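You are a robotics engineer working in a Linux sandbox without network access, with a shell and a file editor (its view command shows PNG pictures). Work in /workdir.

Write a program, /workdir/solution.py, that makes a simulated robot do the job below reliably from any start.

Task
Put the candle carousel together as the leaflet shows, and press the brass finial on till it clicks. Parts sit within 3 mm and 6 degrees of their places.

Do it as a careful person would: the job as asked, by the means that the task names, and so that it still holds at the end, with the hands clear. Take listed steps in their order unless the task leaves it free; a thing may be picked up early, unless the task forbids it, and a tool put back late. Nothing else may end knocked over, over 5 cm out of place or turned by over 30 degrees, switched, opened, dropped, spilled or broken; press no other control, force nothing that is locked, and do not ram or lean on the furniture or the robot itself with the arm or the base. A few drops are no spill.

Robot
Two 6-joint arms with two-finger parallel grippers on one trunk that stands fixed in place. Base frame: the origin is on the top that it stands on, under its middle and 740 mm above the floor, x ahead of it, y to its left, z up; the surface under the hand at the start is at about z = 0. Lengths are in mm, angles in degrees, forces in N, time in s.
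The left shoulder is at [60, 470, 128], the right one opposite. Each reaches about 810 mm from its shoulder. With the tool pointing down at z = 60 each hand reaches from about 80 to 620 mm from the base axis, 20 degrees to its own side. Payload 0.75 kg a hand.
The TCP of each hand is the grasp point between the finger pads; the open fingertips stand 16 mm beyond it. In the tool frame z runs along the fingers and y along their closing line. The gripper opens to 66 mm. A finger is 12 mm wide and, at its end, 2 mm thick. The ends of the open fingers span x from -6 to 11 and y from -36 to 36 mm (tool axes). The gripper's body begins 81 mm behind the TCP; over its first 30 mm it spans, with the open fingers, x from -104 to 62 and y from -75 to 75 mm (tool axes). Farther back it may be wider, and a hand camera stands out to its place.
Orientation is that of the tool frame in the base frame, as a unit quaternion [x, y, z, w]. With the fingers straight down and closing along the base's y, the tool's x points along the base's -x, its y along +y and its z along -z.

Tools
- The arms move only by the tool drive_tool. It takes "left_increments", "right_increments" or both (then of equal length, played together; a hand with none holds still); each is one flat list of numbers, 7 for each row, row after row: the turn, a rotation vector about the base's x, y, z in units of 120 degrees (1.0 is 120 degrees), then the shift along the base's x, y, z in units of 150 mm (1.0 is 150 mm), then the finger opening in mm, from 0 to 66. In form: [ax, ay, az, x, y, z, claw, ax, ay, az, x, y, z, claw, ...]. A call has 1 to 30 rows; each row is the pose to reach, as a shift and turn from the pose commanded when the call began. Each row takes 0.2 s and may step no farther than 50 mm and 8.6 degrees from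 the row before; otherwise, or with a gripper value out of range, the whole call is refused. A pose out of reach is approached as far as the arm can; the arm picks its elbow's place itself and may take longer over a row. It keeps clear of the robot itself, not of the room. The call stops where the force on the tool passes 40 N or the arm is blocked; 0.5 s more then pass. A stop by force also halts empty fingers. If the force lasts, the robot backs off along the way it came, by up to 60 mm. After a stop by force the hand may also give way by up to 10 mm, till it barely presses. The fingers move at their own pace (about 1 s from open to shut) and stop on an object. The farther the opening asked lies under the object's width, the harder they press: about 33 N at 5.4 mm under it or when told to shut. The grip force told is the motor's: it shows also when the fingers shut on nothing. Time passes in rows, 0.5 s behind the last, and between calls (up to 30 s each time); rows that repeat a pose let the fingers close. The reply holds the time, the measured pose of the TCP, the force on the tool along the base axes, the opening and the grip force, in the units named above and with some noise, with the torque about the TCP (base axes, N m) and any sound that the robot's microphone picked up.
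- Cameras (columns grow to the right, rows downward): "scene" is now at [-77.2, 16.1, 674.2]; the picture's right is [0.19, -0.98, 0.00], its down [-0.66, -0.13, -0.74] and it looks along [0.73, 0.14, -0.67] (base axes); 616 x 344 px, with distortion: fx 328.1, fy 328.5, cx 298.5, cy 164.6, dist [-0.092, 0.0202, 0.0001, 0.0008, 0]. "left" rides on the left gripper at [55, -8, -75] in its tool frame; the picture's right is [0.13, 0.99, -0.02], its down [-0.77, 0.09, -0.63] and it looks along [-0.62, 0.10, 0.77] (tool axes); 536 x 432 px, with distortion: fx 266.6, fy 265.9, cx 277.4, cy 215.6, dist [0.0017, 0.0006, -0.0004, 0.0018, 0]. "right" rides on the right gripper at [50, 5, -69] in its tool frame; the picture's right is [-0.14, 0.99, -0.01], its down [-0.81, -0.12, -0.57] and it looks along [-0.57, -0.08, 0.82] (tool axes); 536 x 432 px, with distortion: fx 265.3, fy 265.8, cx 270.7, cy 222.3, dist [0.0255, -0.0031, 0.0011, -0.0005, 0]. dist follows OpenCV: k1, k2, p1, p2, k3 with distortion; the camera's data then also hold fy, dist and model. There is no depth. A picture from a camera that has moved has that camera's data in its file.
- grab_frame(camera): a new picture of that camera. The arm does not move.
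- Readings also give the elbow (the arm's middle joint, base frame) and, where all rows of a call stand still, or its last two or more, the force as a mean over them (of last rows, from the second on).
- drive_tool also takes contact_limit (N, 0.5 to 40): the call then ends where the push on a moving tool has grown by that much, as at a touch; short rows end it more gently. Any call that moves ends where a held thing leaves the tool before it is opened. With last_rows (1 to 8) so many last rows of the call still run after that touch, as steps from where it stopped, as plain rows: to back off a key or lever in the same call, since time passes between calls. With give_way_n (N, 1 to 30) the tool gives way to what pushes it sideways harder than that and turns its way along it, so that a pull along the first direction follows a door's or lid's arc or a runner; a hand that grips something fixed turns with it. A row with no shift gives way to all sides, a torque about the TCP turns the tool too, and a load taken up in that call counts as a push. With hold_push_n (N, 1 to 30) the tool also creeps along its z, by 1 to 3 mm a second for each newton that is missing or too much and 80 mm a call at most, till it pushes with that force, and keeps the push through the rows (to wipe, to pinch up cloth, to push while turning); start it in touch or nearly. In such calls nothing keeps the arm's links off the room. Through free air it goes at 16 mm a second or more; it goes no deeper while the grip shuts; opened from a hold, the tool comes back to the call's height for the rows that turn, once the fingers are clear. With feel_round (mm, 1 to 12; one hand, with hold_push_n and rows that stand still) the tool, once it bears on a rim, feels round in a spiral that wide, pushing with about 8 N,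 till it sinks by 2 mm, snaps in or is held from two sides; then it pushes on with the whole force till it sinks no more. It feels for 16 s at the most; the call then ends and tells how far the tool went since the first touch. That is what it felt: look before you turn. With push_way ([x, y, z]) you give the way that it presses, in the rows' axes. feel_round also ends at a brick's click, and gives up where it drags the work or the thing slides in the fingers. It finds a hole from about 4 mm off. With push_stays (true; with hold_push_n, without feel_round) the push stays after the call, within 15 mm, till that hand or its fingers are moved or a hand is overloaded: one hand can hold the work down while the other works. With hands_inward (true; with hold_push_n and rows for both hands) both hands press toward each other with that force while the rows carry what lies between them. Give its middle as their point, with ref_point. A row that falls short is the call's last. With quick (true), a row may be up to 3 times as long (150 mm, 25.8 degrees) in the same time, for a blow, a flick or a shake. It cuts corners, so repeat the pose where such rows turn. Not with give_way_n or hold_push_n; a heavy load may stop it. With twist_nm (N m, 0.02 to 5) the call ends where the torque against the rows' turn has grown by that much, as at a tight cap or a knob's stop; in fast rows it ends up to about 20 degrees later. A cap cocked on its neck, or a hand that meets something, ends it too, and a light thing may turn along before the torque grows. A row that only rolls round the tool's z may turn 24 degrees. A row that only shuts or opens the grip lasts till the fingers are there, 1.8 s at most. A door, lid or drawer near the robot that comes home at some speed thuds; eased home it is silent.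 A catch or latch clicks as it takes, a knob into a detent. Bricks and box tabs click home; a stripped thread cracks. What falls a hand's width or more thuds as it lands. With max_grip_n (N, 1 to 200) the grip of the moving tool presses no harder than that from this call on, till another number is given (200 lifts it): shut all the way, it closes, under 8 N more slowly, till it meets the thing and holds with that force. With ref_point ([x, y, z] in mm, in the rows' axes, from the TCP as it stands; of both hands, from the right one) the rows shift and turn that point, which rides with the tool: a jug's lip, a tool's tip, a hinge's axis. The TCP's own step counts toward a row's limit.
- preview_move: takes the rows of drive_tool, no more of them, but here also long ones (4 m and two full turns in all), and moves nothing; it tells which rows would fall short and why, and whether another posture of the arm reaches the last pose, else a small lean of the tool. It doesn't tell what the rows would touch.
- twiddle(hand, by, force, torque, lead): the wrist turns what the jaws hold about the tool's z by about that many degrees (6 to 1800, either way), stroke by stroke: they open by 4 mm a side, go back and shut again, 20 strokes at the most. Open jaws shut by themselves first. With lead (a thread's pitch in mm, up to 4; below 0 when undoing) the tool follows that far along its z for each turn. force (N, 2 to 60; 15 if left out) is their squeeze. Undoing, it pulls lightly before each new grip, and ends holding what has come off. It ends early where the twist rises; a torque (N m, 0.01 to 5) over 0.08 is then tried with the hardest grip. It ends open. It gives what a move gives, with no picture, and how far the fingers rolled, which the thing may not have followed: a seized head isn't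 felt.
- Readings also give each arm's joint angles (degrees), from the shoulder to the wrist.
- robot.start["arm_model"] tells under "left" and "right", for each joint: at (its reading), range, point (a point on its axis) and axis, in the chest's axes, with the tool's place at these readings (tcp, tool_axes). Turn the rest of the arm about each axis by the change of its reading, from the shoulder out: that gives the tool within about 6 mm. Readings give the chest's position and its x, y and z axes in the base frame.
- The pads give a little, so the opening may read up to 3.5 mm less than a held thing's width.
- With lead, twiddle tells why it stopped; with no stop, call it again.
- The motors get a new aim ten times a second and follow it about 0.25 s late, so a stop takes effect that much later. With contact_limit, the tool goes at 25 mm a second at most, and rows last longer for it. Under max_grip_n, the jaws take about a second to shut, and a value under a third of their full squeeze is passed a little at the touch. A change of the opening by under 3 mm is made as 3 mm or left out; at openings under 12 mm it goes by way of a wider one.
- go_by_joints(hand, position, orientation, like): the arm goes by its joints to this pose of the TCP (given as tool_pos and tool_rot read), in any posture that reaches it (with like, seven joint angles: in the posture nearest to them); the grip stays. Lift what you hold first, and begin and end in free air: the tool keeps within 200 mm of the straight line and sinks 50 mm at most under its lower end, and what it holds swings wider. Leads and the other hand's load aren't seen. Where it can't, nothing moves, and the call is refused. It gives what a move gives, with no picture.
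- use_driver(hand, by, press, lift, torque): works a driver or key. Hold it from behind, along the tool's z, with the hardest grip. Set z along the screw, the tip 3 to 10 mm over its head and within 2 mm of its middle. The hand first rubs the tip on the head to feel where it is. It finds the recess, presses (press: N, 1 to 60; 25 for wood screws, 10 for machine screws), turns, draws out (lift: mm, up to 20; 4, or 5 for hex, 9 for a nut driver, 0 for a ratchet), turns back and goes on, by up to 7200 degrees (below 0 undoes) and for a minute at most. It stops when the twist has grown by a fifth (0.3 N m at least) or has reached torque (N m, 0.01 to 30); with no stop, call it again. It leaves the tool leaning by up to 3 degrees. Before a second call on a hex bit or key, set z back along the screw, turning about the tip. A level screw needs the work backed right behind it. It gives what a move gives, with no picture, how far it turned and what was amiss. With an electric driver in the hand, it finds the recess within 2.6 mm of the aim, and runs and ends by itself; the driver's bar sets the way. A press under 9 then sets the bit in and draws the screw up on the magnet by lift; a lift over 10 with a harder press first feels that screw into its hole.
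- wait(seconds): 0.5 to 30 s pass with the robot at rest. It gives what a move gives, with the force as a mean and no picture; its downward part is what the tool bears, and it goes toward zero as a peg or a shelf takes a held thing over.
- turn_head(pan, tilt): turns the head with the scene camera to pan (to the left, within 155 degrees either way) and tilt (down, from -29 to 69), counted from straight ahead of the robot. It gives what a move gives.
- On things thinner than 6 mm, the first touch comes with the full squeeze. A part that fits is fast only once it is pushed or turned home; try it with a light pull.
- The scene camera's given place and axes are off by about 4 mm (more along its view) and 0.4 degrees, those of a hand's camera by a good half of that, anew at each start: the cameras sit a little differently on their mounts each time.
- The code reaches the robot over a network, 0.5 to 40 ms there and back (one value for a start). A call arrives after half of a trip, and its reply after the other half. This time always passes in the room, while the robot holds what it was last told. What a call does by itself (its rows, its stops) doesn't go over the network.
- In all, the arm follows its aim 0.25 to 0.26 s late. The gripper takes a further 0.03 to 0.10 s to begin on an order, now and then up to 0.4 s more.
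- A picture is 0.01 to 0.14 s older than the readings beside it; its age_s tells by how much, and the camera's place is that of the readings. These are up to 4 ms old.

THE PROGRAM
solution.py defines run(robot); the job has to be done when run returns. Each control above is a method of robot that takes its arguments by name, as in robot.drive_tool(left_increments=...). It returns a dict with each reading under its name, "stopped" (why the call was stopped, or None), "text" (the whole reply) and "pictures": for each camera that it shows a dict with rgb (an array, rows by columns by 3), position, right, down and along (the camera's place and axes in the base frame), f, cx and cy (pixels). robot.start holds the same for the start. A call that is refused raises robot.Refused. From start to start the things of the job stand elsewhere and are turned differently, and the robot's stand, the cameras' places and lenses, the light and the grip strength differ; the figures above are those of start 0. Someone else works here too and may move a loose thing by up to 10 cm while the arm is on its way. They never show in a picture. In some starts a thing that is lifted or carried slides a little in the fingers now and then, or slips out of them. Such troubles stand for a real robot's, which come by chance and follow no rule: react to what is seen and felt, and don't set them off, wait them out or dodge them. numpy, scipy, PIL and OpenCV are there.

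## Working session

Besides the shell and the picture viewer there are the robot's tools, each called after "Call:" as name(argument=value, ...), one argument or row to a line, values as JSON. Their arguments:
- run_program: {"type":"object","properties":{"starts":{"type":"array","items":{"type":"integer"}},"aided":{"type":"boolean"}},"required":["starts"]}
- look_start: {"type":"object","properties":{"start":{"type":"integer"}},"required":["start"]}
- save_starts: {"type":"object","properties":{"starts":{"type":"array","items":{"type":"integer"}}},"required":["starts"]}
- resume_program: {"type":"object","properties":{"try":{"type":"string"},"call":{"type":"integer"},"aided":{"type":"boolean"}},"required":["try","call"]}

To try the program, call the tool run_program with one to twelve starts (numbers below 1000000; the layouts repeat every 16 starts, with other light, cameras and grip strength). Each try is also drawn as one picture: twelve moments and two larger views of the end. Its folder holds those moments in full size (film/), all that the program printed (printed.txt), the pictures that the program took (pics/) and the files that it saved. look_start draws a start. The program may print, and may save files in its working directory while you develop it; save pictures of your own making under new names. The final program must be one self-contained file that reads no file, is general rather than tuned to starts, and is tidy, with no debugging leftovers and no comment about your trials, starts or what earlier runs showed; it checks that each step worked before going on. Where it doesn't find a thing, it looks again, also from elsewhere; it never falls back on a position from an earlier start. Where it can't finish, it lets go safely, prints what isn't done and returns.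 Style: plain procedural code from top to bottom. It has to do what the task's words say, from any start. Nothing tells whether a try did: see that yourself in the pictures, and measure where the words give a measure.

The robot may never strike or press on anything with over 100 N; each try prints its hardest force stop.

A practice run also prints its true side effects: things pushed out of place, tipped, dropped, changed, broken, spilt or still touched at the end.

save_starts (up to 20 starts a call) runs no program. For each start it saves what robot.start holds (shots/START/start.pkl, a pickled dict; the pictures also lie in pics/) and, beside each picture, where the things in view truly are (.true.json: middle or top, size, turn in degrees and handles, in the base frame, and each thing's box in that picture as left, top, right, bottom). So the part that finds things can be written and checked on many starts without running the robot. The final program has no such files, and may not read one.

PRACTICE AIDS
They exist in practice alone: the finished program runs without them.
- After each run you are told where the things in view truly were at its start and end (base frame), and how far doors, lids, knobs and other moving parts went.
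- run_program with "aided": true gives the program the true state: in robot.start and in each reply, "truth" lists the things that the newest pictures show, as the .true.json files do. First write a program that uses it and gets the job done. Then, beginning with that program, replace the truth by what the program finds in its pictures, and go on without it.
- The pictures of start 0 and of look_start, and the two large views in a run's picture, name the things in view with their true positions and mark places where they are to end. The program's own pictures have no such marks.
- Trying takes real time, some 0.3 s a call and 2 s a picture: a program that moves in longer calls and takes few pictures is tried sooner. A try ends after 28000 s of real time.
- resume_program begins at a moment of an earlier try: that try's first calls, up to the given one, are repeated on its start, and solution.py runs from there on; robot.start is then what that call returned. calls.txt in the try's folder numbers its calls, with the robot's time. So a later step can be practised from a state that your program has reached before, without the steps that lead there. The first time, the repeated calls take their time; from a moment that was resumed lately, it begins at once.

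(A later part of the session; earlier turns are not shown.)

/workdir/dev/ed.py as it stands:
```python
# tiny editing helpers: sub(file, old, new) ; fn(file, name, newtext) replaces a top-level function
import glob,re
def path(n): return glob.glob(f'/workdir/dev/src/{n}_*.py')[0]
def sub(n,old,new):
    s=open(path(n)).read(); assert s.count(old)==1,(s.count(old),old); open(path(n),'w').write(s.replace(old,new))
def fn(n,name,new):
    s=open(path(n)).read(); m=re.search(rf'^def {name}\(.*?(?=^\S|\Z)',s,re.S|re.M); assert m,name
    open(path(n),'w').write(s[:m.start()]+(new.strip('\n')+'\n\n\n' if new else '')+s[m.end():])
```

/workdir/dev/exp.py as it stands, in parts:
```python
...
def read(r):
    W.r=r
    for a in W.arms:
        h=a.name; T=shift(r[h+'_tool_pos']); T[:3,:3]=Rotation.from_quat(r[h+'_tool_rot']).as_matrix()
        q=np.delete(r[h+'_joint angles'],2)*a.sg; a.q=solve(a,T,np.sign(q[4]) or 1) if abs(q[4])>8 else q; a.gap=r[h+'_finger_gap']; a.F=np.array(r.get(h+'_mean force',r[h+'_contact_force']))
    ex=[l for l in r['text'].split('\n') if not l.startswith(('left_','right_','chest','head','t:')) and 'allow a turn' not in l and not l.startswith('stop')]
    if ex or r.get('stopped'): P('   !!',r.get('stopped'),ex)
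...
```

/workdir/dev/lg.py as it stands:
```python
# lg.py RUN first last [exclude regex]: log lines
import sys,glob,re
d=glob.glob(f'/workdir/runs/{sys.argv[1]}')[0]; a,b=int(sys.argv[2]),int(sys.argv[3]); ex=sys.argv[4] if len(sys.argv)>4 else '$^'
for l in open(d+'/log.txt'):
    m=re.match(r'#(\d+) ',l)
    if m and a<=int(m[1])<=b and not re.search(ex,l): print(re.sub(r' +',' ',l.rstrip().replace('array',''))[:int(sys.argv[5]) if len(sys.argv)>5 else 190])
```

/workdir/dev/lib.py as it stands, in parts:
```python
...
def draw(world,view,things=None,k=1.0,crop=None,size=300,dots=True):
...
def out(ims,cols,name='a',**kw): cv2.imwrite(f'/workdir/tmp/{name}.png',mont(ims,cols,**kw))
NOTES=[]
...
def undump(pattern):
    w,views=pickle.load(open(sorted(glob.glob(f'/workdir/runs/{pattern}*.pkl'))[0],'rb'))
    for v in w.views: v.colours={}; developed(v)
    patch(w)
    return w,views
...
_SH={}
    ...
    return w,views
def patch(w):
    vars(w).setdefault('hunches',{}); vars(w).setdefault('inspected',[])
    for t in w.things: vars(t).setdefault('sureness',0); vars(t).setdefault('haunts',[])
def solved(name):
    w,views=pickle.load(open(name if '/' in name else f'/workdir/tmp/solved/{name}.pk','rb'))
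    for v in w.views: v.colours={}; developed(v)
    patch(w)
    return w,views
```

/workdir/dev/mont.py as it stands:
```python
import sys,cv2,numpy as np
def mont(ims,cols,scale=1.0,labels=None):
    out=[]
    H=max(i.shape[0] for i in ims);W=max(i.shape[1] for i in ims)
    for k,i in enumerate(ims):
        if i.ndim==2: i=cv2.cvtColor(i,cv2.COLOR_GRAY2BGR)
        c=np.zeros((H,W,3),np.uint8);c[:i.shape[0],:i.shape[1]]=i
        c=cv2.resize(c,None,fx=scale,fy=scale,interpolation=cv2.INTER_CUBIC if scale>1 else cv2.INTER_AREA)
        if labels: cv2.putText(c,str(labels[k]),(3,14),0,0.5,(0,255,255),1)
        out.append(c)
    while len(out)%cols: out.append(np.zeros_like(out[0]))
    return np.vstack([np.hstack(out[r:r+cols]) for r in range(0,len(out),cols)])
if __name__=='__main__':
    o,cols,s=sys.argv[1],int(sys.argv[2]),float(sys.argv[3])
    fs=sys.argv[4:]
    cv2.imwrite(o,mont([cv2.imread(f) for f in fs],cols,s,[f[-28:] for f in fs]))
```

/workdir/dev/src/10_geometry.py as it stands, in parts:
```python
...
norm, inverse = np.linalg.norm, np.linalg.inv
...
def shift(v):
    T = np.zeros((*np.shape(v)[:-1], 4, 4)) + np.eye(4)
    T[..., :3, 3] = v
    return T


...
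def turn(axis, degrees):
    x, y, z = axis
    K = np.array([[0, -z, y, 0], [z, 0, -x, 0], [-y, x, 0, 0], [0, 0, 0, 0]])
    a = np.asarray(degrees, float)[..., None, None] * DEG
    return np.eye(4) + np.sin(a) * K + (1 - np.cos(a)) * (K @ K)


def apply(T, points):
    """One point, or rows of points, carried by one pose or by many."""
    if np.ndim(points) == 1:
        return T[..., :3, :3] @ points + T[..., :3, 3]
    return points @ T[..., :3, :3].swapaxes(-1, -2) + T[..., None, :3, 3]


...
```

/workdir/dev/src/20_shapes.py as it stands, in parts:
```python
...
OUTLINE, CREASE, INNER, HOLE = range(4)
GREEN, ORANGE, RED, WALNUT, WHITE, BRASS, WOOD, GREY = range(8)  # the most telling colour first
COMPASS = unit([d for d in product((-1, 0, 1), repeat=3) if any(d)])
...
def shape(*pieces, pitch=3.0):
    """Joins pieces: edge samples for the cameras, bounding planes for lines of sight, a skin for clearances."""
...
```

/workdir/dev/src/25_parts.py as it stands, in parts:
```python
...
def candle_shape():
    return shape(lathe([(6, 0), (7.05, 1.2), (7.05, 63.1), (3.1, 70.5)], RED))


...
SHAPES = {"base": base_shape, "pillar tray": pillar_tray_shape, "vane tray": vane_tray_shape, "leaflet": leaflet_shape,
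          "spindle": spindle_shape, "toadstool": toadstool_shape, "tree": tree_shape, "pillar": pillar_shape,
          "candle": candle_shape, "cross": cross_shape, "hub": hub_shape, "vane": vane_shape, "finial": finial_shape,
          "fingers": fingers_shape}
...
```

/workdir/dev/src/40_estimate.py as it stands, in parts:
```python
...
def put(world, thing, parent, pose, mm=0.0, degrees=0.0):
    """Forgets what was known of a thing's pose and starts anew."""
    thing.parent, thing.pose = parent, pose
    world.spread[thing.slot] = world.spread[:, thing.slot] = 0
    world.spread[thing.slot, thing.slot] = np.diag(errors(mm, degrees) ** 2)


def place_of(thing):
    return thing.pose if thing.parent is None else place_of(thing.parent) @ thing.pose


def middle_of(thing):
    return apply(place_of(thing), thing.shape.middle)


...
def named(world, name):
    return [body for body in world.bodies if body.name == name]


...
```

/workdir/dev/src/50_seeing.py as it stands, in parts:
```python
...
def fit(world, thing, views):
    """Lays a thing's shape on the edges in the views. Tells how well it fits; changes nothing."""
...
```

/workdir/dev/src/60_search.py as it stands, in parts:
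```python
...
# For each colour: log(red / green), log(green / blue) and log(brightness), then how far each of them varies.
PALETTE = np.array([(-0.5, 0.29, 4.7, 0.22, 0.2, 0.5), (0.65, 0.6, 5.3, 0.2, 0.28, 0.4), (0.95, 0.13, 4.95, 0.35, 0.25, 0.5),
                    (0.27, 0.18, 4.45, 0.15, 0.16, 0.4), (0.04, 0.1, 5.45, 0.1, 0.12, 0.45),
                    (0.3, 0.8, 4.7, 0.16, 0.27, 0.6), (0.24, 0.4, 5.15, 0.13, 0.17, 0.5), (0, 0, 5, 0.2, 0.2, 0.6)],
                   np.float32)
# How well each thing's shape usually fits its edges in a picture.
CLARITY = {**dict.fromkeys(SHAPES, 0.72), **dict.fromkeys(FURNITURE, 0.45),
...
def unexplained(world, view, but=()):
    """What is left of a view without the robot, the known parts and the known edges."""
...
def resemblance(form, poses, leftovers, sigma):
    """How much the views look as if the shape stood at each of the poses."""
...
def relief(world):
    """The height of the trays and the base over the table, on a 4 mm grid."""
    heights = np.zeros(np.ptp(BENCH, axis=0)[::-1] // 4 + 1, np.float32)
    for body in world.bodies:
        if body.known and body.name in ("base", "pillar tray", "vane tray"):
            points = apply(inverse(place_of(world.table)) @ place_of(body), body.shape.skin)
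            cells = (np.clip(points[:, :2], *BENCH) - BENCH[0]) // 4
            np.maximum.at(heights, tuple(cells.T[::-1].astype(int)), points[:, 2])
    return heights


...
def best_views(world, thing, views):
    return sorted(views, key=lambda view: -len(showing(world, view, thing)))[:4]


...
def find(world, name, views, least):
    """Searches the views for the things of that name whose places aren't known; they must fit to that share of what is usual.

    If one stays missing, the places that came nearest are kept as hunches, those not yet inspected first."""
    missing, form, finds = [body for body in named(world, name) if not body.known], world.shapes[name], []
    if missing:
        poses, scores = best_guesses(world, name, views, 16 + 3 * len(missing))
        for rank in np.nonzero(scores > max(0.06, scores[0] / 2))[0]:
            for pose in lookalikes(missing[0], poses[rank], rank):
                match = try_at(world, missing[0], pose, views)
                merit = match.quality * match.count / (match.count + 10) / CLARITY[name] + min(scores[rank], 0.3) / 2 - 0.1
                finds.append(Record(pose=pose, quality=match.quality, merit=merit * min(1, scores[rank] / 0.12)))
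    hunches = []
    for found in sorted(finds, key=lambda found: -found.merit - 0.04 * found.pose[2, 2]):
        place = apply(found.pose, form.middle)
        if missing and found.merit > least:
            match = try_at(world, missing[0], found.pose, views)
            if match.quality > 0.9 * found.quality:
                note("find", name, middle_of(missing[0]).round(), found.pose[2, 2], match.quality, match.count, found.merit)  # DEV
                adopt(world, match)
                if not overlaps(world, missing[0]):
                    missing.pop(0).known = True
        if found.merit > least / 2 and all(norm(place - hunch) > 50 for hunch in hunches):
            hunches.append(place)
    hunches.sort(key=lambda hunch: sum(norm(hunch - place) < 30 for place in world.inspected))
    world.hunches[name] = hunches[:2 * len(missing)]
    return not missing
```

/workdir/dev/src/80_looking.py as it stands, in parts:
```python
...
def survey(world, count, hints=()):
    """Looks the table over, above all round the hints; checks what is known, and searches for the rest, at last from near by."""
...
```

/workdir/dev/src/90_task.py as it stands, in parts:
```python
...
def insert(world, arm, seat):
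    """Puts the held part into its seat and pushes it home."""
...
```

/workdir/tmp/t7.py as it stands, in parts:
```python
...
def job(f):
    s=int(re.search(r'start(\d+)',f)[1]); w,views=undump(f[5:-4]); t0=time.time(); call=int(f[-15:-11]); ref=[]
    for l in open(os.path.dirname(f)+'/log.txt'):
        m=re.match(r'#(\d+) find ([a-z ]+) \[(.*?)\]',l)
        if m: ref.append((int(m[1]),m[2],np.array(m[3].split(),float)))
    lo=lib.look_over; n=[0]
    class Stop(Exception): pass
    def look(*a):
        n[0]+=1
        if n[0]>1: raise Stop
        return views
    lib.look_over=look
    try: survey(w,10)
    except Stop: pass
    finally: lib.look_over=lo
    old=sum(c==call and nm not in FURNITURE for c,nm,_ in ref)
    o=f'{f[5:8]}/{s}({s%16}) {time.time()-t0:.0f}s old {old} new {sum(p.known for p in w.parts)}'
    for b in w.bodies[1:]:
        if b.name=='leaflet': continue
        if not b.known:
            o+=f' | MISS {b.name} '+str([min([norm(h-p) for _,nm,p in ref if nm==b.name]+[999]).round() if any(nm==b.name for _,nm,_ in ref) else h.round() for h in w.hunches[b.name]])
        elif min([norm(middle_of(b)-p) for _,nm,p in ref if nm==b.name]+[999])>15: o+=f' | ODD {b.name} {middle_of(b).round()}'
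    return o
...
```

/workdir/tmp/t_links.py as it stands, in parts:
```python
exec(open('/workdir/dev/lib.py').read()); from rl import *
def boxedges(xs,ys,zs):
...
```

View /workdir/tmp/a.png

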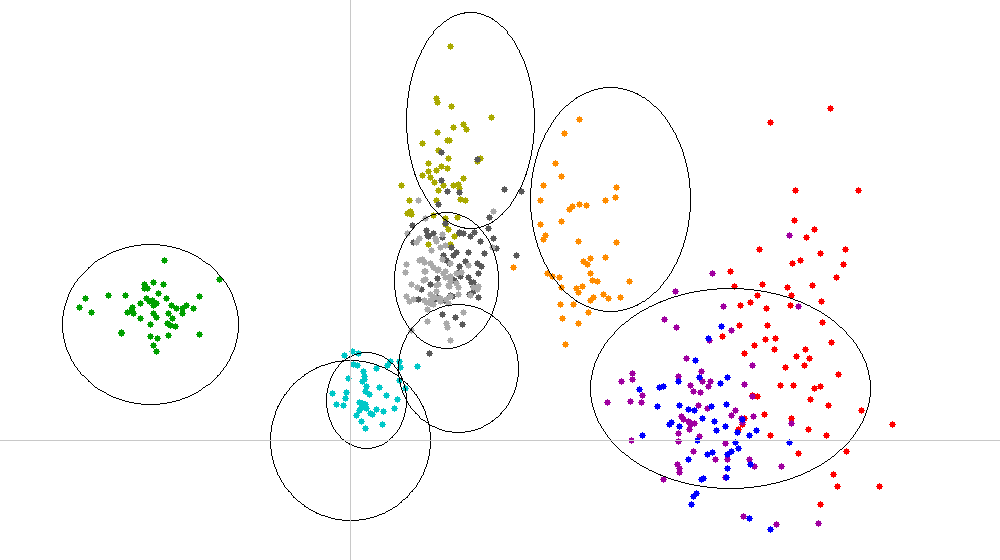

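```bash
cd /workdir && cat > tmp/t48.py <<'E'
import sys; sys.path.insert(0,'dev')
import lib
from lib import *
from multiprocessing import Pool
OLD=PALETTE.copy()
NEW={'candle':(2,(1.12,.28,5.0,.35,.45,.5)),'cross':(2,(.92,.08,4.95,.33,.3,.5)),'hub':(2,(.92,.08,4.95,.33,.3,.5)),'toadstool':(1,(.63,.52,5.3,.2,.32,.4)),'finial':(5,(.27,.77,4.8,.16,.27,.6)),'pillar':(6,(.25,.43,5.1,.13,.2,.5)),'vane':(6,(.25,.43,5.1,.13,.2,.5)),'tree':(6,(.25,.43,5.1,.13,.2,.5)),'spindle':(4,(.05,.1,5.4,.11,.13,.45))}
def job(f):
    w,views=solved(f); o={}
    for n,(c,p) in NEW.items():
        bs=[b for b in named(w,n) if b.known]
        if not bs: continue
        L=[unexplained(w,v,bs) for v in views]; P=np.array([place_of(b) for b in bs]); r=[]
        for new in(0,1):
            PALETTE[:]=OLD
            if new: PALETTE[c]=p
            for v in views: v.colours={}
            r.append(resemblance(bs[0].shape,P,L,0))
        o[n]=np.array(r).T
    return f[11:-3],o
R=Pool(2).map(job,[f for f in sorted(glob.glob('tmp/solved/*.pk')) if '215' not in f and '180' not in f])
for n in NEW:
    A=np.vstack([o[n] for _,o in R if n in o]); print(n,np.percentile(A[:,0],[0,5,50]),np.percentile(A[:,1],[0,5,50]),min((o[n][:,1].min().round(2),f) for f,o in R if n in o))
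E
time python3 tmp/t48.py
```

```text
candle [0.09 0.13 0.22] [0.1  0.16 0.23] (np.float64(0.1), '030_start160')
cross [0.24 0.26 0.34] [0.25 0.28 0.35] (np.float64(0.25), '031_start171')
hub [0.24 0.27 0.48] [0.28 0.34 0.5 ] (np.float64(0.28), '033_start167')
toadstool [0.16 0.2  0.3 ] [0.17 0.23 0.34] (np.float64(0.17), '033_start174')
finial [0.13 0.14 0.21] [0.16 0.17 0.23] (np.float64(0.16), '030_start150')
pillar [0.14 0.18 0.27] [0.14 0.2  0.29] (np.float64(0.14), '030_start160')
vane [0.12 0.24 0.32] [0.12 0.24 0.32] (np.float64(0.12), '026_start147')
tree [0.11 0.14 0.22] [0.11 0.14 0.22] (np.float64(0.11), '031_start170')
spindle [0.23 0.33 0.43] [0.25 0.35 0.44] (np.float64(0.25), '030_start155')
real	6m51.390s
user	12m46.885s
sys	0m11.233s
```

```bash
cd /workdir && python3 - <<'E'
import sys; sys.path.insert(0,'dev')
from ed import *
sub(20,"GREEN, ORANGE, RED, WALNUT, WHITE, BRASS, WOOD, GREY = range(8)","GREEN, ORANGE, RED, WAX, WALNUT, WHITE, BRASS, WOOD, GREY = range(9)")
sub(25,"(3.1, 70.5)], RED))","(3.1, 70.5)], WAX))")
s=open(path(60)).read(); a=s.index("PALETTE = "); b=s.index("# How well each")
open(path(60),'w').write(s[:a]+'''PALETTE = np.array([(-0.5, 0.3, 4.7, 0.24, 0.2, 0.55), (0.63, 0.52, 5.3, 0.2, 0.32, 0.4), (0.92, 0.08, 4.95, 0.33, 0.3, 0.5),
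                    (1.1, 0.28, 5, 0.35, 0.45, 0.5), (0.27, 0.18, 4.45, 0.15, 0.16, 0.4), (0.05, 0.1, 5.4, 0.11, 0.13, 0.45),
                    (0.27, 0.77, 4.8, 0.16, 0.27, 0.6), (0.24, 0.41, 5.12, 0.13, 0.2, 0.5), (0, 0, 5, 0.2, 0.2, 0.6)], np.float32)
'''+s[b:])
sub(60,"scores[rank] / 0.12","scores[rank] / 0.11")
s=open('dev/lib.py').read()
s=s.replace("def patch(w):\n","def patch(w):\n    if not _SH: _SH.update({k:make() for k,make in SHAPES.items()})\n    for k,f in w.shapes.items(): assert len(f.paint)==len(_SH[k].paint); f.paint=_SH[k].paint\n")
open('dev/lib.py','w').write(s)
E
(python3 tmp/t7.py '03[0135]_start*' '026_start*' '024_start*' > tmp/t7_new.txt 2>&1; echo done >> tmp/t7_new.txt)
```

```text
Still running in the background as job /tmp/bash_jobs.1000/075103d8bb17 (pid 7484).
```

```bash
cd /workdir && cat > tmp/t49.py <<'E'
# a tray (with its parts) is believed to be elsewhere: does one survey recover?
import sys; sys.path.insert(0,'dev')
import lib
from lib import *
from multiprocessing import Pool
def job(a):
    r,name,d,yaw=a
    w,views=solved(r); tray=named(w,name)[0]; true=[(b.name,middle_of(b)) for b in w.bodies if b.known]
    T=place_of(tray); c=shift(middle_of(tray)); G=shift(T[:3,:3]@np.r_[d,0]*w.size)@c@turn(Z,yaw)@inverse(c)
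    lo,hi=tray.shape.corners.min(0),tray.shape.corners.max(0)
    on=[b for b in w.parts if b.known and ((p:=apply(inverse(T),middle_of(b)))[:2]>lo[:2]).all() and (p[:2]<hi[:2]).all()]
    for b in [tray]+on: put(w,b,w.table,inverse(place_of(w.table))@G@place_of(b),.3,.1)
    n=[0]
    class Stop(Exception): pass
    def look(*a):
        n[0]+=1
        if n[0]>1: raise Stop
        return views
    lib.look_over=look; NOTES.clear()
    try: survey(w,10)
    except Stop: pass
    o=f'{r} {name} {d} {yaw} still '+' '.join(f'{x[2]:.2f}' for x in NOTES if x[0]=='still' and x[1]==name)
    for b in w.bodies:
        e=min(norm(middle_of(b)-p) for nm,p in true if nm==b.name)
        if not b.known: o+=f' | MISS {b.name}'
        elif e>5: o+=f' | {b.name} {e:.0f}'
    return o
rs=['033_start161','033_start162','033_start166','033_start169','033_start173','033_start174','033_start175','035_start196']
J=[(rs[(i+k*3)%8],n,d,y) for k,n in enumerate(('pillar tray','vane tray')) for i,(d,y) in enumerate([((0,9),0),((12,8),1),((0,25),0),((25,0),0),((10,40),6),((0,60),0),((65,0),0),((0,-95),0)])]
for o in Pool(2).imap(job,J): print(o,flush=True)
E
sleep 200; sed 's/np.float64//g' tmp/t7_new.txt | grep -v "old 20 new 20$"; wc -l tmp/t7_new.txt
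```

```text
030/160(0) 75s old 19 new 19 | MISS pillar [(4.0), (59.0)]
031/164(4) 84s old 19 new 20
031/165(5) 82s old 19 new 20
031/168(8) 110s old 21 new 20
033/167(7) 80s old 19 new 20
035/180(4) 81s old 13 new 17 | MISS pillar [(2.0), (261.0)] | MISS candle [(14.0), (4.0), (25.0)] | MISS candle [(14.0), (4.0), (25.0)]
035/196(4) 76s old 19 new 20
035/215(7) 79s old 12 new 14 | MISS spindle [(3.0)] | MISS tree [array([319., 453.,  21.])] | MISS toadstool [(2.0)] | MISS hub [(20.0)] | MISS vane [(5.0), (21.0)] | MISS finial [(516.0)]
026/144(0) 49s old 19 new 20 | ODD finial [544. 454.   7.]
026/147(3) 59s old 19 new 20
39 tmp/t7_new.txt
```

```bash
cd /workdir && while ! grep -q done tmp/t7_new.txt; do sleep 5; done; sed 's/np.float64//g' tmp/t7_new.txt | tail -10 | grep -v "old 20 new 20$"; python3 tmp/t49.py
```

```text
026/156(12) 46s old 19 new 20
024/130(2) 49s old 19 new 20
024/132(4) 71s old 19 new 18 | MISS spindle [(3.0)] | MISS candle [(15.0)]
024/134(6) 59s old 19 new 20
done
033_start161 pillar tray (0, 9) 0 still 0.56 | pillar tray 9 | MISS pillar | candle 9 | candle 9
033_start162 pillar tray (12, 8) 1 still 0.47 | pillar tray 13 | candle 14
033_start166 pillar tray (0, 25) 0 still 0.25
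033_start169 pillar tray (25, 0) 0 still 0.44 | pillar tray 24
033_start173 pillar tray (10, 40) 6 still 0.18
033_start174 pillar tray (0, 60) 0 still 0.32 | pillar tray 59
033_start175 pillar tray (65, 0) 0 still 0.35 | pillar tray 60 | MISS pillar
035_start196 pillar tray (0, -95) 0 still 0.22 | MISS pillar
033_start169 vane tray (0, 9) 0 still 0.56 | vane tray 8
033_start173 vane tray (12, 8) 1 still 0.39 | vane tray 13
033_start174 vane tray (0, 25) 0 still 0.25
033_start175 vane tray (25, 0) 0 still 0.36 | vane tray 23 | vane 23
035_start196 vane tray (10, 40) 6 still 0.15
033_start161 vane tray (0, 60) 0 still 0.22
033_start162 vane tray (65, 0) 0 still 0.33 | vane tray 62
033_start166 vane tray (0, -95) 0 still 0.23
```

```bash
cd /workdir && grep -E "tray|TROUBLE| find (base|spindle)" runs/035_start180/log.txt | cut -c1-110 | head -30; for r in runs/0[23][0-9]_start*; do [ -f $r/log.txt ] && n=$(grep -cE " find (pillar|vane) tray" $r/log.txt) && [ $n -gt 2 ] && echo $r $n; done; cat runs/03[0135]_start*/log.txt | grep -E "still (pillar|vane) tray" | awk '{print $3,$5,$6}' | sort -k2,2n | awk 'NR<=12 || NR%20==0' | tr '\n' ';'
```

```text
#7 find base [ 465. -106.   11.] 1.00 0.57 299 1.27
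#62 find pillar tray [ 472. -371.    5.] 1.00 0.51 1304 1.09
#62 find vane tray [528. 168.   5.] 1.00 0.50 1391 1.14
#62 find spindle [ 547. -446.   33.] 1.00 0.75 506 0.99
#67 track pillar tray False 0.10 78 [-0.  0.  0.  0. -0. -0.]
#67 track vane tray True 0.60 277 [ 0.07 -0.07  0.01 -0.    0.   -0.01]
#69 track pillar tray False 0.16 63 [ 0.  0. -0. -0. -0.  0.]
#69 track vane tray True 0.51 155 [ 0.01  0.08  0.   -0.   -0.   -0.01]
#71 track pillar tray True 0.50 289 [ 0.02 -0.37 -0.02  0.    0.   -0.03]
#71 track vane tray False 0.26 40 [-0. -0. -0. -0. -0. -0.]
#73 track pillar tray False 0.00 0 [ 0.  0.  0.  0. -0.  0.]
#73 track vane tray True 0.56 244 [ 0.06 -0.03 -0.    0.    0.    0.04]
#73 still pillar tray 0.45 778
#73 still vane tray 0.54 988
#77 track pillar tray True 0.57 274 [-0.02 -0.11 -0.    0.    0.   -0.02]
#77 track vane tray False 0.00 0 [-0. -0.  0.  0.  0. -0.]
#79 track pillar tray True 0.64 278 [-0.    0.04 -0.02 -0.   -0.   -0.02]
#79 track vane tray False 0.05 92 [-0.  0.  0.  0.  0. -0.]
#81 track pillar tray True 0.67 255 [ 0.04 -0.   -0.02  0.   -0.   -0.  ]
#81 track vane tray False 0.11 38 [ 0. -0.  0.  0. -0.  0.]
#633 track pillar tray False 0.00 0 [ 0.  0.  0. -0. -0. -0.]
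#633 track vane tray True 0.71 280 [ 0.04  0.07 -0.02 -0.    0.    0.02]
#636 track pillar tray True 0.81 308 [ 0.01 -0.02 -0.01 -0.    0.   -0.02]
#636 track vane tray False 0.00 9 [ 0.  0.  0. -0. -0. -0.]
#638 track pillar tray True 0.58 241 [-0.    0.03 -0.01 -0.    0.   -0.02]
#638 track vane tray False 0.16 60 [ 0.  0. -0.  0.  0.  0.]
#640 track pillar tray True 0.79 292 [-0.02  0.04  0.01  0.   -0.    0.  ]
#640 track vane tray False 0.00 0 [-0.  0.  0.  0. -0. -0.]
#640 still pillar tray 0.70 1186
#640 still vane tray 0.55 655
runs/024_start131 3
runs/029_start131 3
runs/029_start132 3
runs/029_start133 3
pillar 0.32 708;pillar 0.36 1177;vane 0.36 439;pillar 0.37 1024;pillar 0.37 1127;pillar 0.38 1012;pillar 0.38 889;pillar 0.41 1427;pillar 0.42 1140;vane 0.42 377;vane 0.42 388;pillar 0.43 1079;pillar 0.45 778;vane 0.51 475;vane 0.54 1118;vane 0.56 1013;vane 0.58 1071;vane 0.59 738;vane 0.60 1300;pillar 0.61 916;pillar 0.62 1205;pillar 0.63 1136;vane 0.63 904;vane 0.64 1128;vane 0.65 1075;vane 0.66 1107;vane 0.67 1051;pillar 0.68 925;pillar 0.70 866;
```

```bash
cd /workdir; grep -E "still (pillar|vane) tray 0\.[0-4]" runs/03[0135]_start*/log.txt runs/02[46]_start*/log.txt | cut -c6-70; grep -E " find (pillar|vane) tray" runs/024_start131/log.txt runs/035_start{215,199}/log.txt; diff -rq dev/src dev/src_034
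```

```text
030_start148/log.txt:#1235 still pillar tray 0.44 1358
030_start149/log.txt:#1756 still pillar tray 0.47 1091
030_start157/log.txt:#1280 still pillar tray 0.43 1102
030_start172/log.txt:#1132 still pillar tray 0.38 1012
030_start172/log.txt:#1161 still pillar tray 0.32 708
030_start172/log.txt:#1198 still pillar tray 0.43 870
030_start172/log.txt:#1290 still pillar tray 0.37 1024
031_start164/log.txt:#1249 still pillar tray 0.46 1013
031_start164/log.txt:#1353 still pillar tray 0.48 1048
031_start168/log.txt:#1166 still pillar tray 0.45 1163
031_start170/log.txt:#1163 still pillar tray 0.41 1427
031_start171/log.txt:#1163 still pillar tray 0.42 1140
031_start176/log.txt:#1262 still pillar tray 0.37 1127
033_start162/log.txt:#1142 still pillar tray 0.38 889
033_start175/log.txt:#1179 still pillar tray 0.43 1079
035_start180/log.txt:#73 still pillar tray 0.45 778
035_start180/log.txt:#793 still pillar tray 0.48 768
035_start186/log.txt:#1203 still pillar tray 0.36 1177
035_start187/log.txt:#1105 still pillar tray 0.47 1014
035_start187/log.txt:#1135 still pillar tray 0.48 761
035_start196/log.txt:#1027 still pillar tray 0.49 949
035_start215/log.txt:#74 still vane tray 0.49 615
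035_start215/log.txt:#338 still vane tray 0.42 388
035_start215/log.txt:#370 still vane tray 0.49 697
035_start215/log.txt:#418 still vane tray 0.44 413
035_start215/log.txt:#434 still vane tray 0.43 385
035_start215/log.txt:#492 still vane tray 0.49 571
035_start215/log.txt:#506 still vane tray 0.46 422
035_start215/log.txt:#553 still vane tray 0.42 377
035_start215/log.txt:#633 still vane tray 0.44 655
035_start215/log.txt:#697 still vane tray 0.48 678
035_start215/log.txt:#743 still vane tray 0.36 439
035_start215/log.txt:#757 still vane tray 0.46 567
024_start128/log.txt:#1162 still pillar tray 0.42 872
024_start128/log.txt:#1282 still pillar tray 0.39 1360
024_start130/log.txt:#1149 still pillar tray 0.47 960
024_start130/log.txt:#1149 still vane tray 0.47 929
024_start131/log.txt:#715 still vane tray 0.18 1023
024_start132/log.txt:#1219 still pillar tray 0.47 1057
026_start144/log.txt:#1247 still pillar tray 0.33 1134
026_start144/log.txt:#1264 still pillar tray 0.38 1257
026_start144/log.txt:#1280 still pillar tray 0.36 1245
026_start144/log.txt:#1292 still pillar tray 0.33 1150
026_start144/log.txt:#1309 still pillar tray 0.35 1284
026_start144/log.txt:#1325 still pillar tray 0.33 1333
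026_start144/log.txt:#1336 still pillar tray 0.34 1133
026_start144/log.txt:#1351 still pillar tray 0.37 1138
026_start144/log.txt:#1368 still pillar tray 0.38 1244
026_start144/log.txt:#1379 still pillar tray 0.36 1046
026_start144/log.txt:#1394 still pillar tray 0.36 1333
026_start144/log.txt:#1411 still pillar tray 0.36 1191
026_start144/log.txt:#1422 still pillar tray 0.37 1116
026_start144/log.txt:#1437 still pillar tray 0.35 1235
026_start144/log.txt:#1453 still pillar tray 0.36 1381
026_start144/log.txt:#1464 still pillar tray 0.40 1240
026_start144/log.txt:#1480 still pillar tray 0.36 1235
026_start144/log.txt:#1496 still pillar tray 0.37 1337
026_start144/log.txt:#1507 still pillar tray 0.37 1047
026_start144/log.txt:#1523 still pillar tray 0.36 1118
026_start144/log.txt:#1540 still pillar tray 0.36 1198
026_start144/log.txt:#1552 still pillar tray 0.38 1120
026_start144/log.txt:#1569 still pillar tray 0.36 1128
026_start144/log.txt:#1585 still pillar tray 0.35 1341
026_start145/log.txt:#1145 still pillar tray 0.44 1200
026_start146/log.txt:#1204 still pillar tray 0.40 1125
026_start152/log.txt:#815 still pillar tray 0.47 1043
026_start154/log.txt:#1208 still pillar tray 0.35 1204
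026_start156/log.txt:#81 still pillar tray 0.47 1112
026_start156/log.txt:#1219 still pillar tray 0.43 1252
026_start156/log.txt:#1234 still pillar tray 0.39 1335
026_start156/log.txt:#1250 still pillar tray 0.39 1196
026_start156/log.txt:#1307 still pillar tray 0.41 1185
026_start156/log.txt:#1323 still pillar tray 0.42 1304
026_start156/log.txt:#1339 still pillar tray 0.44 1234
026_start156/log.txt:#1351 still pillar tray 0.49 967
026_start156/log.txt:#1367 still pillar tray 0.43 1201
026_start156/log.txt:#1382 still pillar tray 0.42 1268
026_start156/log.txt:#1394 still pillar tray 0.49 1063
026_start156/log.txt:#1409 still pillar tray 0.46 1338
026_start156/log.txt:#1425 still pillar tray 0.46 1231
026_start156/log.txt:#1437 still pillar tray 0.46 1230
026_start156/log.txt:#1453 still pillar tray 0.45 1120
026_start156/log.txt:#1483 still pillar tray 0.45 1110
026_start156/log.txt:#1499 still pillar tray 0.46 1166
026_start156/log.txt:#1560 still pillar tray 0.46 1257
026_start156/log.txt:#1589 still pillar tray 0.47 1149
026_start156/log.txt:#1604 still pillar tray 0.43 1146
runs/024_start131/log.txt:#56 find pillar tray [ 444. -349.   -0.] 1.00 0.57 1247 1.31
runs/024_start131/log.txt:#56 find vane tray [520. 194.   1.] 1.00 0.55 1385 1.27
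runs/024_start131/log.txt:#715 find vane tray [473. 205.   1.] 1.00 0.51 1207 1.21
runs/035_start215/log.txt:#55 find pillar tray [ 495. -186.    1.] 1.00 0.51 1439 1.15
runs/035_start215/log.txt:#55 find vane tray [470. 356.   1.] 1.00 0.48 1297 1.04
runs/035_start199/log.txt:#55 find pillar tray [ 498. -190.    1.] 1.00 0.53 1408 1.22
runs/035_start199/log.txt:#55 find vane tray [474. 367.   1.] 1.00 0.48 1372 1.11
Files dev/src/20_shapes.py and dev/src_034/20_shapes.py differ
Files dev/src/25_parts.py and dev/src_034/25_parts.py differ
Files dev/src/40_estimate.py and dev/src_034/40_estimate.py differ
Files dev/src/50_seeing.py and dev/src_034/50_seeing.py differ
Files dev/src/60_search.py and dev/src_034/60_search.py differ
Files dev/src/80_looking.py and dev/src_034/80_looking.py differ
```

```bash
cd /workdir && grep -E "PICK|TROUBLE|TURN|text|find" runs/024_start131/log.txt | awk -F'[# ]' '$2>56 && $2<720' | cut -c1-120; ls runs/035_start186 runs/031_start176 runs/030_start172 runs/026_start144 | grep -E "world|:"
```

```text
#101 PICK tree left [578. 293.   2.] 1.17 [ -33.   46.   63.   43.   79. -106.] tilt 42.00 [ 0.   -0.   37.96] 52.67 15.
#151 PICK toadstool left [415. 314.   4.] 3.72 [ -38.   33.   87.   28.   92. -141.] tilt 42.00 [ 0.    0.   39.59] 54.5
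#199 PICK pillar right [ 345. -245.    3.] 0.22 [ 53.  27.  92. -27.  95. 144.] tilt 42.00 [ 0.    0.   66.13] 44.04 13.
#249 PICK pillar right [ 338. -306.    4.] 0.23 [ 47.  20. 103. -26.  91. 146.] tilt 42.00 [ 0.   0.  66.1] 44.04 13.75 
#287 PICK pillar right [ 331. -367.    4.] 0.29 [ 41.  13. 114. -30.  85. 144.] tilt 42.00 [ 0.   -0.   66.09] 44.03 13.
#327 PICK pillar right [ 324. -428.    4.] 0.58 [  -3.   -3.  117.   17.   84. -140.] tilt 24.00 [ -0.    0.  115.8] 44.
#364 PICK candle right [ 391. -253.    3.] 0.06 [ 33.   9. 115.   1.  44.  -6.] tilt 12.00 [ 0.    0.   43.04] 40.45 13.
#417 PICK candle right [ 404. -313.    3.] 0.08 [ 25.   3. 124.  -2.  35.   5.] tilt 18.00 [ 0.    0.   43.03] 40.45 11.
#464 PICK candle right [ 397. -375.    3.] 0.51 [ 33.  25. 100. -30.  87. 142.] tilt 42.00 [-0.    0.   43.02] 40.44 13.
#506 PICK candle right [ 390. -435.    4.] 1.91 [  -2.   11.  112.   14.   69. -137.] tilt 18.00 [-0.    0.   43.03] 40.
#574 PICK cross right [ 535. -295.   12.] 2.35 [  11.   44.   63.   11.   79. -120.] tilt 12.00 [-47.15   0.     5.12] 4
#626 PICK hub left [511. 403.  -6.] 3.58 [  1.  47.  65. -22.  96. 143.] tilt 36.00 [-0.   -0.   10.25] 66 6.04 32.00
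#678 PICK vane left [635.  11.   8.] 9.66 [-38.  61.  40.   1.  33.  51.] tilt 15.66 [ 7.68 -0.77  8.02] 29.68 2.35 32.0
#698 PICK vane left [631. 138.  20.] 0.92 [-35.  45.  63.  16.  46. -32.] tilt 30.00 [28.7  -0.    6.66] 37.68 13.02 32.
#703 TROUBLE the vane is not where it was
#715 find vane tray [473. 205.   1.] 1.00 0.51 1207 1.21
#715 find vane [532. 159.  26.] 1.00 0.80 392 1.11
#715 find vane [389. 127.  22.] 0.93 0.78 248 1.06
#715 find vane [551. 219.  25.] 1.00 0.78 246 1.04
#715 find vane [389. 201.  24.] 1.00 0.76 184 1.02
#715 find vane [415. 262.  24.] 1.00 0.75 171 1.01
runs/026_start144:
world_0055_survey.pkl
world_0066_survey.pkl
world_0081_survey.pkl
world_0096_survey.pkl
world_0700_survey.pkl
world_0715_survey.pkl
world_1264_survey.pkl
world_1280_survey.pkl
world_1280_trouble.pkl
world_1292_survey.pkl
world_1309_survey.pkl
world_1325_survey.pkl
world_1325_trouble.pkl
world_1336_survey.pkl
world_1351_survey.pkl
world_1368_survey.pkl
world_1368_trouble.pkl
world_1379_survey.pkl
world_1394_survey.pkl
world_1411_survey.pkl
world_1411_trouble.pkl
world_1422_survey.pkl
world_1437_survey.pkl
world_1453_survey.pkl
world_1453_trouble.pkl
world_1464_survey.pkl
world_1480_survey.pkl
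world_1496_survey.pkl
world_1496_trouble.pkl
world_1507_survey.pkl
world_1523_survey.pkl
world_1540_survey.pkl
world_1540_trouble.pkl
world_1552_survey.pkl
world_1569_survey.pkl
world_1585_survey.pkl
world_1585_trouble.pkl
world_1587_end.pkl
runs/030_start172:
world_0053_survey.pkl
world_1132_survey.pkl
world_1149_trouble.pkl
world_1161_survey.pkl
world_1198_survey.pkl
runs/031_start176:
world_0056_survey.pkl
runs/035_start186:
world_0057_survey.pkl
```

```bash
cd /workdir && python3 dev/lg.py 024_start131 678 703 'track (base|spindle)' 150 | head -30; cat > tmp/t50.py <<'E'
import sys; sys.path.insert(0,'dev')
from lib import *
ims=[]
for r in ('026_start144/world_1264','030_start172/world_1161'):
    w,views=undump(r); t=named(w,'pillar tray')[0]
    for v in best_views(w,t,views)[:3]:
        m=fit(w,t,[v]); print(r,v.arm and v.arm.name,m.quality,m.count); ims.append(draw(w,v,[t],crop=(middle_of(t),210),size=420))
out(ims,3)
E
python3 tmp/t50.py
```

```text
#678 still base 0.74 138
#678 spin base 0.00 0.68 0.68
#678 spin spindle 4.00 0.32 0.31
#678 track tree True 0.66 54 [0.21 0.02 0.02 0.19 0.08 0.35]
#678 track toadstool True 0.89 48 [-0.21 -0.19 0.09 0.05 -0.25 -0.5 ]
#678 track hub True 0.82 300 [-1.36 -0.21 0.5 -1.35 0.08 0.25]
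#678 settle hub [-0.18 0.49 1.12] 0.30 -0.00
#678 track hub True 0.83 300 [ 0.06 0.5 0.02 -0.15 0.25 -0.03]
#678 settled 1.12
#678 PLACED hub True
#678 === step 27 t 875.80 real 1527 cpu 229 size 102.49 seated 13 unknown []
#678 PICK vane left [635. 11. 8.] 9.66 [-38. 61. 40. 1. 33. 51.] tilt 15.66 [ 7.68 -0.77 8.02] 29.68 2.35 32.00
#680 swing left [-55. 36. 30. 1. 72. -1.] err [-0.02 -0.15 0.08 0.02 0.17 -0.06]
#681 swing left [-46. 35. 32. 1. 27. 36.] err [ 0.13 -0.29 0.23 -0.44 -0. 0.56]
#682 swing left [-38. 42. 66. 1. 27. 51.] err [ 0.16 0.06 -0.08 -0.4 0.26 0.64]
#683 twin vane -0.23
#683 track vane True 0.89 78 [-0.21 -0.46 -1.67 -0.65 -0.17 -0.01]
#684 glide left [ 40. -33. -49.] err [-1.65 0.62 -1.58] F [-10.7, 8.2, 0.5]
#685 twin vane -0.25
#685 track vane True 0.77 84 [-0.29 -0.13 0.22 0.11 0.02 0.07]
#686 glide left [ 5. -4. -4.] err [ 0.21 0.6 -0.28] F [-9.4, 7.4, 1.3]
#686 line_up 0 [-0.18 -0.64 0.31]
#687 gap 16.70 11.68
#688 glide left [ 0. 0. 22.] err [0.22 0.25 0.99] F [2.8, -1.3, -3.0]
#689 glide left [ 0. 0. 28.] err [-0.06 -0.12 4.2 ] F [-2.6, 1.1, -3.5]
#689 === step 28 t 893.40 real 1548 cpu 232 size 102.49 seated 13 unknown []
#690 twin vane -0.25
#690 track vane True 0.72 49 [ 2.83 -1.83 -0.57 0.11 -6.82 -0.18]
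#690 PLACE vane table [258. 335. 8.] 4.11 [ -31. 17. 117. -4. 79. -127.] 19.33 32.00
#691 glide left [-0. 0. 21.] err [-0.37 0.46 -0.9 ] F [-0.5, 0.6, -4.3]
026_start144/world_1264 None 0.4227010022140519 370
026_start144/world_1264 right 0.34178928819975024 343
026_start144/world_1264 right 0.29628232958494927 324
030_start172/world_1161 None 0.3809141543958524 357
030_start172/world_1161 right 0.2122991985141053 265
030_start172/world_1161 left 0.3559196662193942 97
```

View /workdir/tmp/a.png

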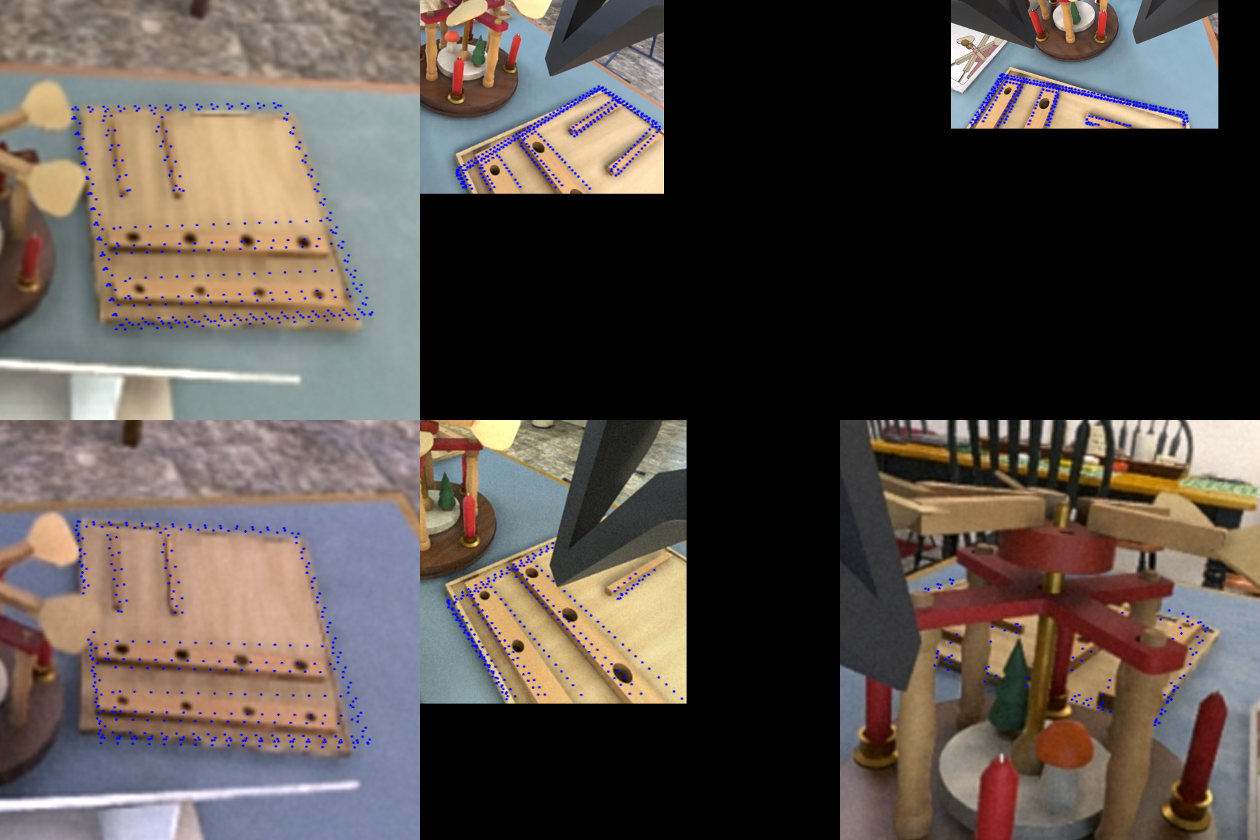

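```bash
cd /workdir && cat > tmp/t51.py <<'E'
import re,glob
for f in sorted(glob.glob('runs/03[0135]_start*/log.txt')):
    L=open(f).read().split('\n'); i=[k for k,l in enumerate(L) if 'PICK cross' in l]
    if not i: continue
    i=i[0]; g=next(k for k in range(i,len(L)) if ' gap ' in L[k]); q=[l.split()[4] for l in L[i:] if 'still pillar tray' in l]; q0=[l.split()[4] for l in L[:i] if 'still pillar tray' in l]
    a,b=map(float,L[g].split()[2:4]); t=next(l for l in L[g:] if 'track cross' in l)
    print(f[5:17],q0[-1:],q[:1],f'gap {a-b:.1f}',re.sub(r'\s+',' ',L[i].split('tilt')[1]),'|',re.sub(r'\s+',' ',L[g+1].split('err')[1]))
E
python3 tmp/t51.py
```

```text
030_start148 ['0.68'] ['0.44'] gap -0.6  6.00 [45.85 0. 4.98] 47.93 9.20 32.00 |  [-0.25 0.48 -0.27] F [-0.7, -0.1, -4.6]
030_start149 ['0.64'] ['0.52'] gap 0.1  6.00 [ -0. -46.53 5.06] 48.25 9.02 32.00 |  [ 0.51 0.1 -0.86] F [-1.1, -0.8, -3.4]
030_start150 ['0.63'] ['0.53'] gap -0.7  12.00 [ -0. -45.93 4.99] 47.97 9.62 32.00 |  [-1.62 -1.97 -5.75] F [0.8, -0.6, -7.0]
030_start151 ['0.65'] ['0.72'] gap -1.2  30.00 [ 0. -44.9 4.88] 47.47 9.19 32.00 |  [-0.67 -0.41 -1.16] F [0.7, -0.1, -3.1]
030_start155 ['0.64'] ['0.65'] gap -1.2  18.00 [-45.12 0. 4.9 ] 47.58 9.52 32.00 |  [-0.43 -0.2 0.49] F [2.3, 1.8, -2.8]
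030_start157 ['0.69'] ['0.43'] gap -0.6  18.00 [-0. 43.7 4.75] 46.90 8.46 32.00 |  [-1.7 0.45 -0.29] F [-0.6, -0.1, -3.5]
030_start160 ['0.59'] ['0.70'] gap -1.4  18.00 [-42.72 0. 4.64] 46.43 8.72 32.00 |  [ 0.26 -0.16 -1.81] F [-0.6, -1.3, -4.1]
030_start172 ['0.64'] ['0.38'] gap -1.1  18.00 [ -0. -44.77 4.87] 47.41 10.01 32.00 |  [-0.1 0.28 0.18] F [2.2, 0.8, -3.0]
031_start163 ['0.59'] ['0.63'] gap -0.5  0.00 [ -0. -47.23 5.13] 48.59 10.88 32.00 |  [-1.23 0.36 -6.55] F [0.0, -0.5, -6.2]
031_start164 ['0.68'] ['0.54'] gap -1.0  0.00 [45.85 -0. 4.98] 47.93 10.20 32.00 |  [-1.67 -0.46 -6.25] F [6.7, 2.7, -5.1]
031_start165 ['0.70'] ['0.61'] gap -0.8  0.00 [-46.51 0. 5.06] 48.25 10.72 32.00 |  [-1.35 -0.29 -6.91] F [-1.7, -0.2, -7.6]
031_start168 ['0.58'] ['0.58'] gap -0.5  0.00 [42.8 -0. 4.65] 46.47 9.45 32.00 |  [-0.36 -0.48 -0.36] F [-0.1, -0.7, -2.8]
031_start170 ['0.64'] ['0.41'] gap -0.4  12.00 [ 0. 43.51 4.73] 46.81 8.85 32.00 |  [-1.36 0.05 -6.53] F [1.3, -0.1, -6.5]
031_start171 ['0.66'] ['0.42'] gap -0.2  18.00 [ -0. -46.17 5.02] 48.08 10.30 32.00 |  [-1.96 -1.28 -8.45] F [0.0, 0.6, -7.4]
031_start176 ['0.70'] ['0.37'] gap 0.1  18.00 [ -0. -42.67 4.64] 46.41 9.27 32.00 |  [ 1.07 -0.36 -0.52] F [-0.1, -0.5, -5.1]
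031_start188 ['0.68'] ['0.68'] gap -1.2  18.00 [ -0. -44.72 4.86] 47.39 9.99 32.00 |  [-0.17 -0.02 2.3 ] F [-0.4, 0.0, -3.1]
033_start161 ['0.60'] ['0.63'] gap -1.3  24.00 [48.22 0. 5.24] 49.06 9.79 32.00 |  [-0.55 0.26 0.86] F [0.6, 0.3, -4.4]
033_start162 ['0.70'] ['0.38'] gap -0.4  12.00 [-0. 44.07 4.79] 47.07 8.90 32.00 |  [-0.81 -0.58 -5.48] F [0.0, -0.9, -6.3]
033_start166 ['0.70'] ['0.57'] gap -0.3  18.00 [ 0. -46.09 5.01] 48.04 9.11 32.00 |  [ 0.17 -0.06 -0.18] F [0.1, -0.4, -3.2]
033_start167 ['0.67'] ['0.69'] gap -1.2  30.00 [-44.8 0. 4.87] 47.43 9.57 32.00 |  [-2.19 -1.44 -0.17] F [0.1, -0.1, -4.1]
033_start169 ['0.60'] ['0.64'] gap 0.2  24.00 [45.05 0. 4.9 ] 47.55 9.26 32.00 |  [-0.44 0.58 -2.15] F [0.1, 0.4, -3.9]
033_start173 ['0.69'] ['0.58'] gap -0.1  18.00 [43.59 -0. 4.74] 46.85 9.21 32.00 |  [-0.31 0.25 0.11] F [-1.2, 0.4, -4.2]
033_start174 ['0.67'] ['0.67'] gap -1.2  18.00 [44.98 0. 4.89] 47.51 9.46 32.00 |  [-0.09 -0.19 -0.3 ] F [-1.0, -1.7, -4.5]
033_start175 ['0.61'] ['0.43'] gap -0.2  12.00 [-42.58 0. 4.63] 46.36 9.55 32.00 |  [-1.01 -1.64 -0.41] F [0.4, 0.1, -3.0]
035_start180 ['0.70'] ['0.48'] gap -0.6  0.00 [-45.84 0. 4.98] 47.92 10.45 32.00 |  [-1.59 -0.08 -7.8 ] F [-0.7, -0.9, -6.6]
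035_start183 ['0.63'] ['0.63'] gap -1.1  30.00 [44.77 -0. 4.87] 47.41 9.29 32.00 |  [-0.19 -1.02 -0.96] F [0.0, -0.5, -4.7]
035_start185 ['0.63'] ['0.68'] gap -1.1  24.00 [ 0. -45.09 4.9 ] 47.57 8.66 32.00 |  [-0.26 0.92 -0.16] F [-0.6, -0.5, -4.5]
035_start186 ['0.65'] ['0.36'] gap -0.6  12.00 [ -0. -43.53 4.73] 46.82 9.59 32.00 |  [-2.16 -0.45 -5.91] F [1.3, -0.1, -5.7]
035_start187 ['0.64'] ['0.50'] gap -0.1  18.00 [-45.14 0. 4.91] 47.59 9.44 32.00 |  [-0.5 -0.5 -2.23] F [0.1, -0.6, -3.6]
035_start196 ['0.62'] ['0.49'] gap -0.7  0.00 [ -0. -45.83 4.98] 47.92 10.79 32.00 |  [-2.1 -0.36 -8.47] F [-1.1, 0.0, -7.1]
035_start199 ['0.65'] ['0.67'] gap -1.1  18.00 [44.83 -0. 4.87] 47.44 8.50 32.00 |  [ 0.62 -0.27 -0.37] F [-0.2, -0.5, -5.1]
```

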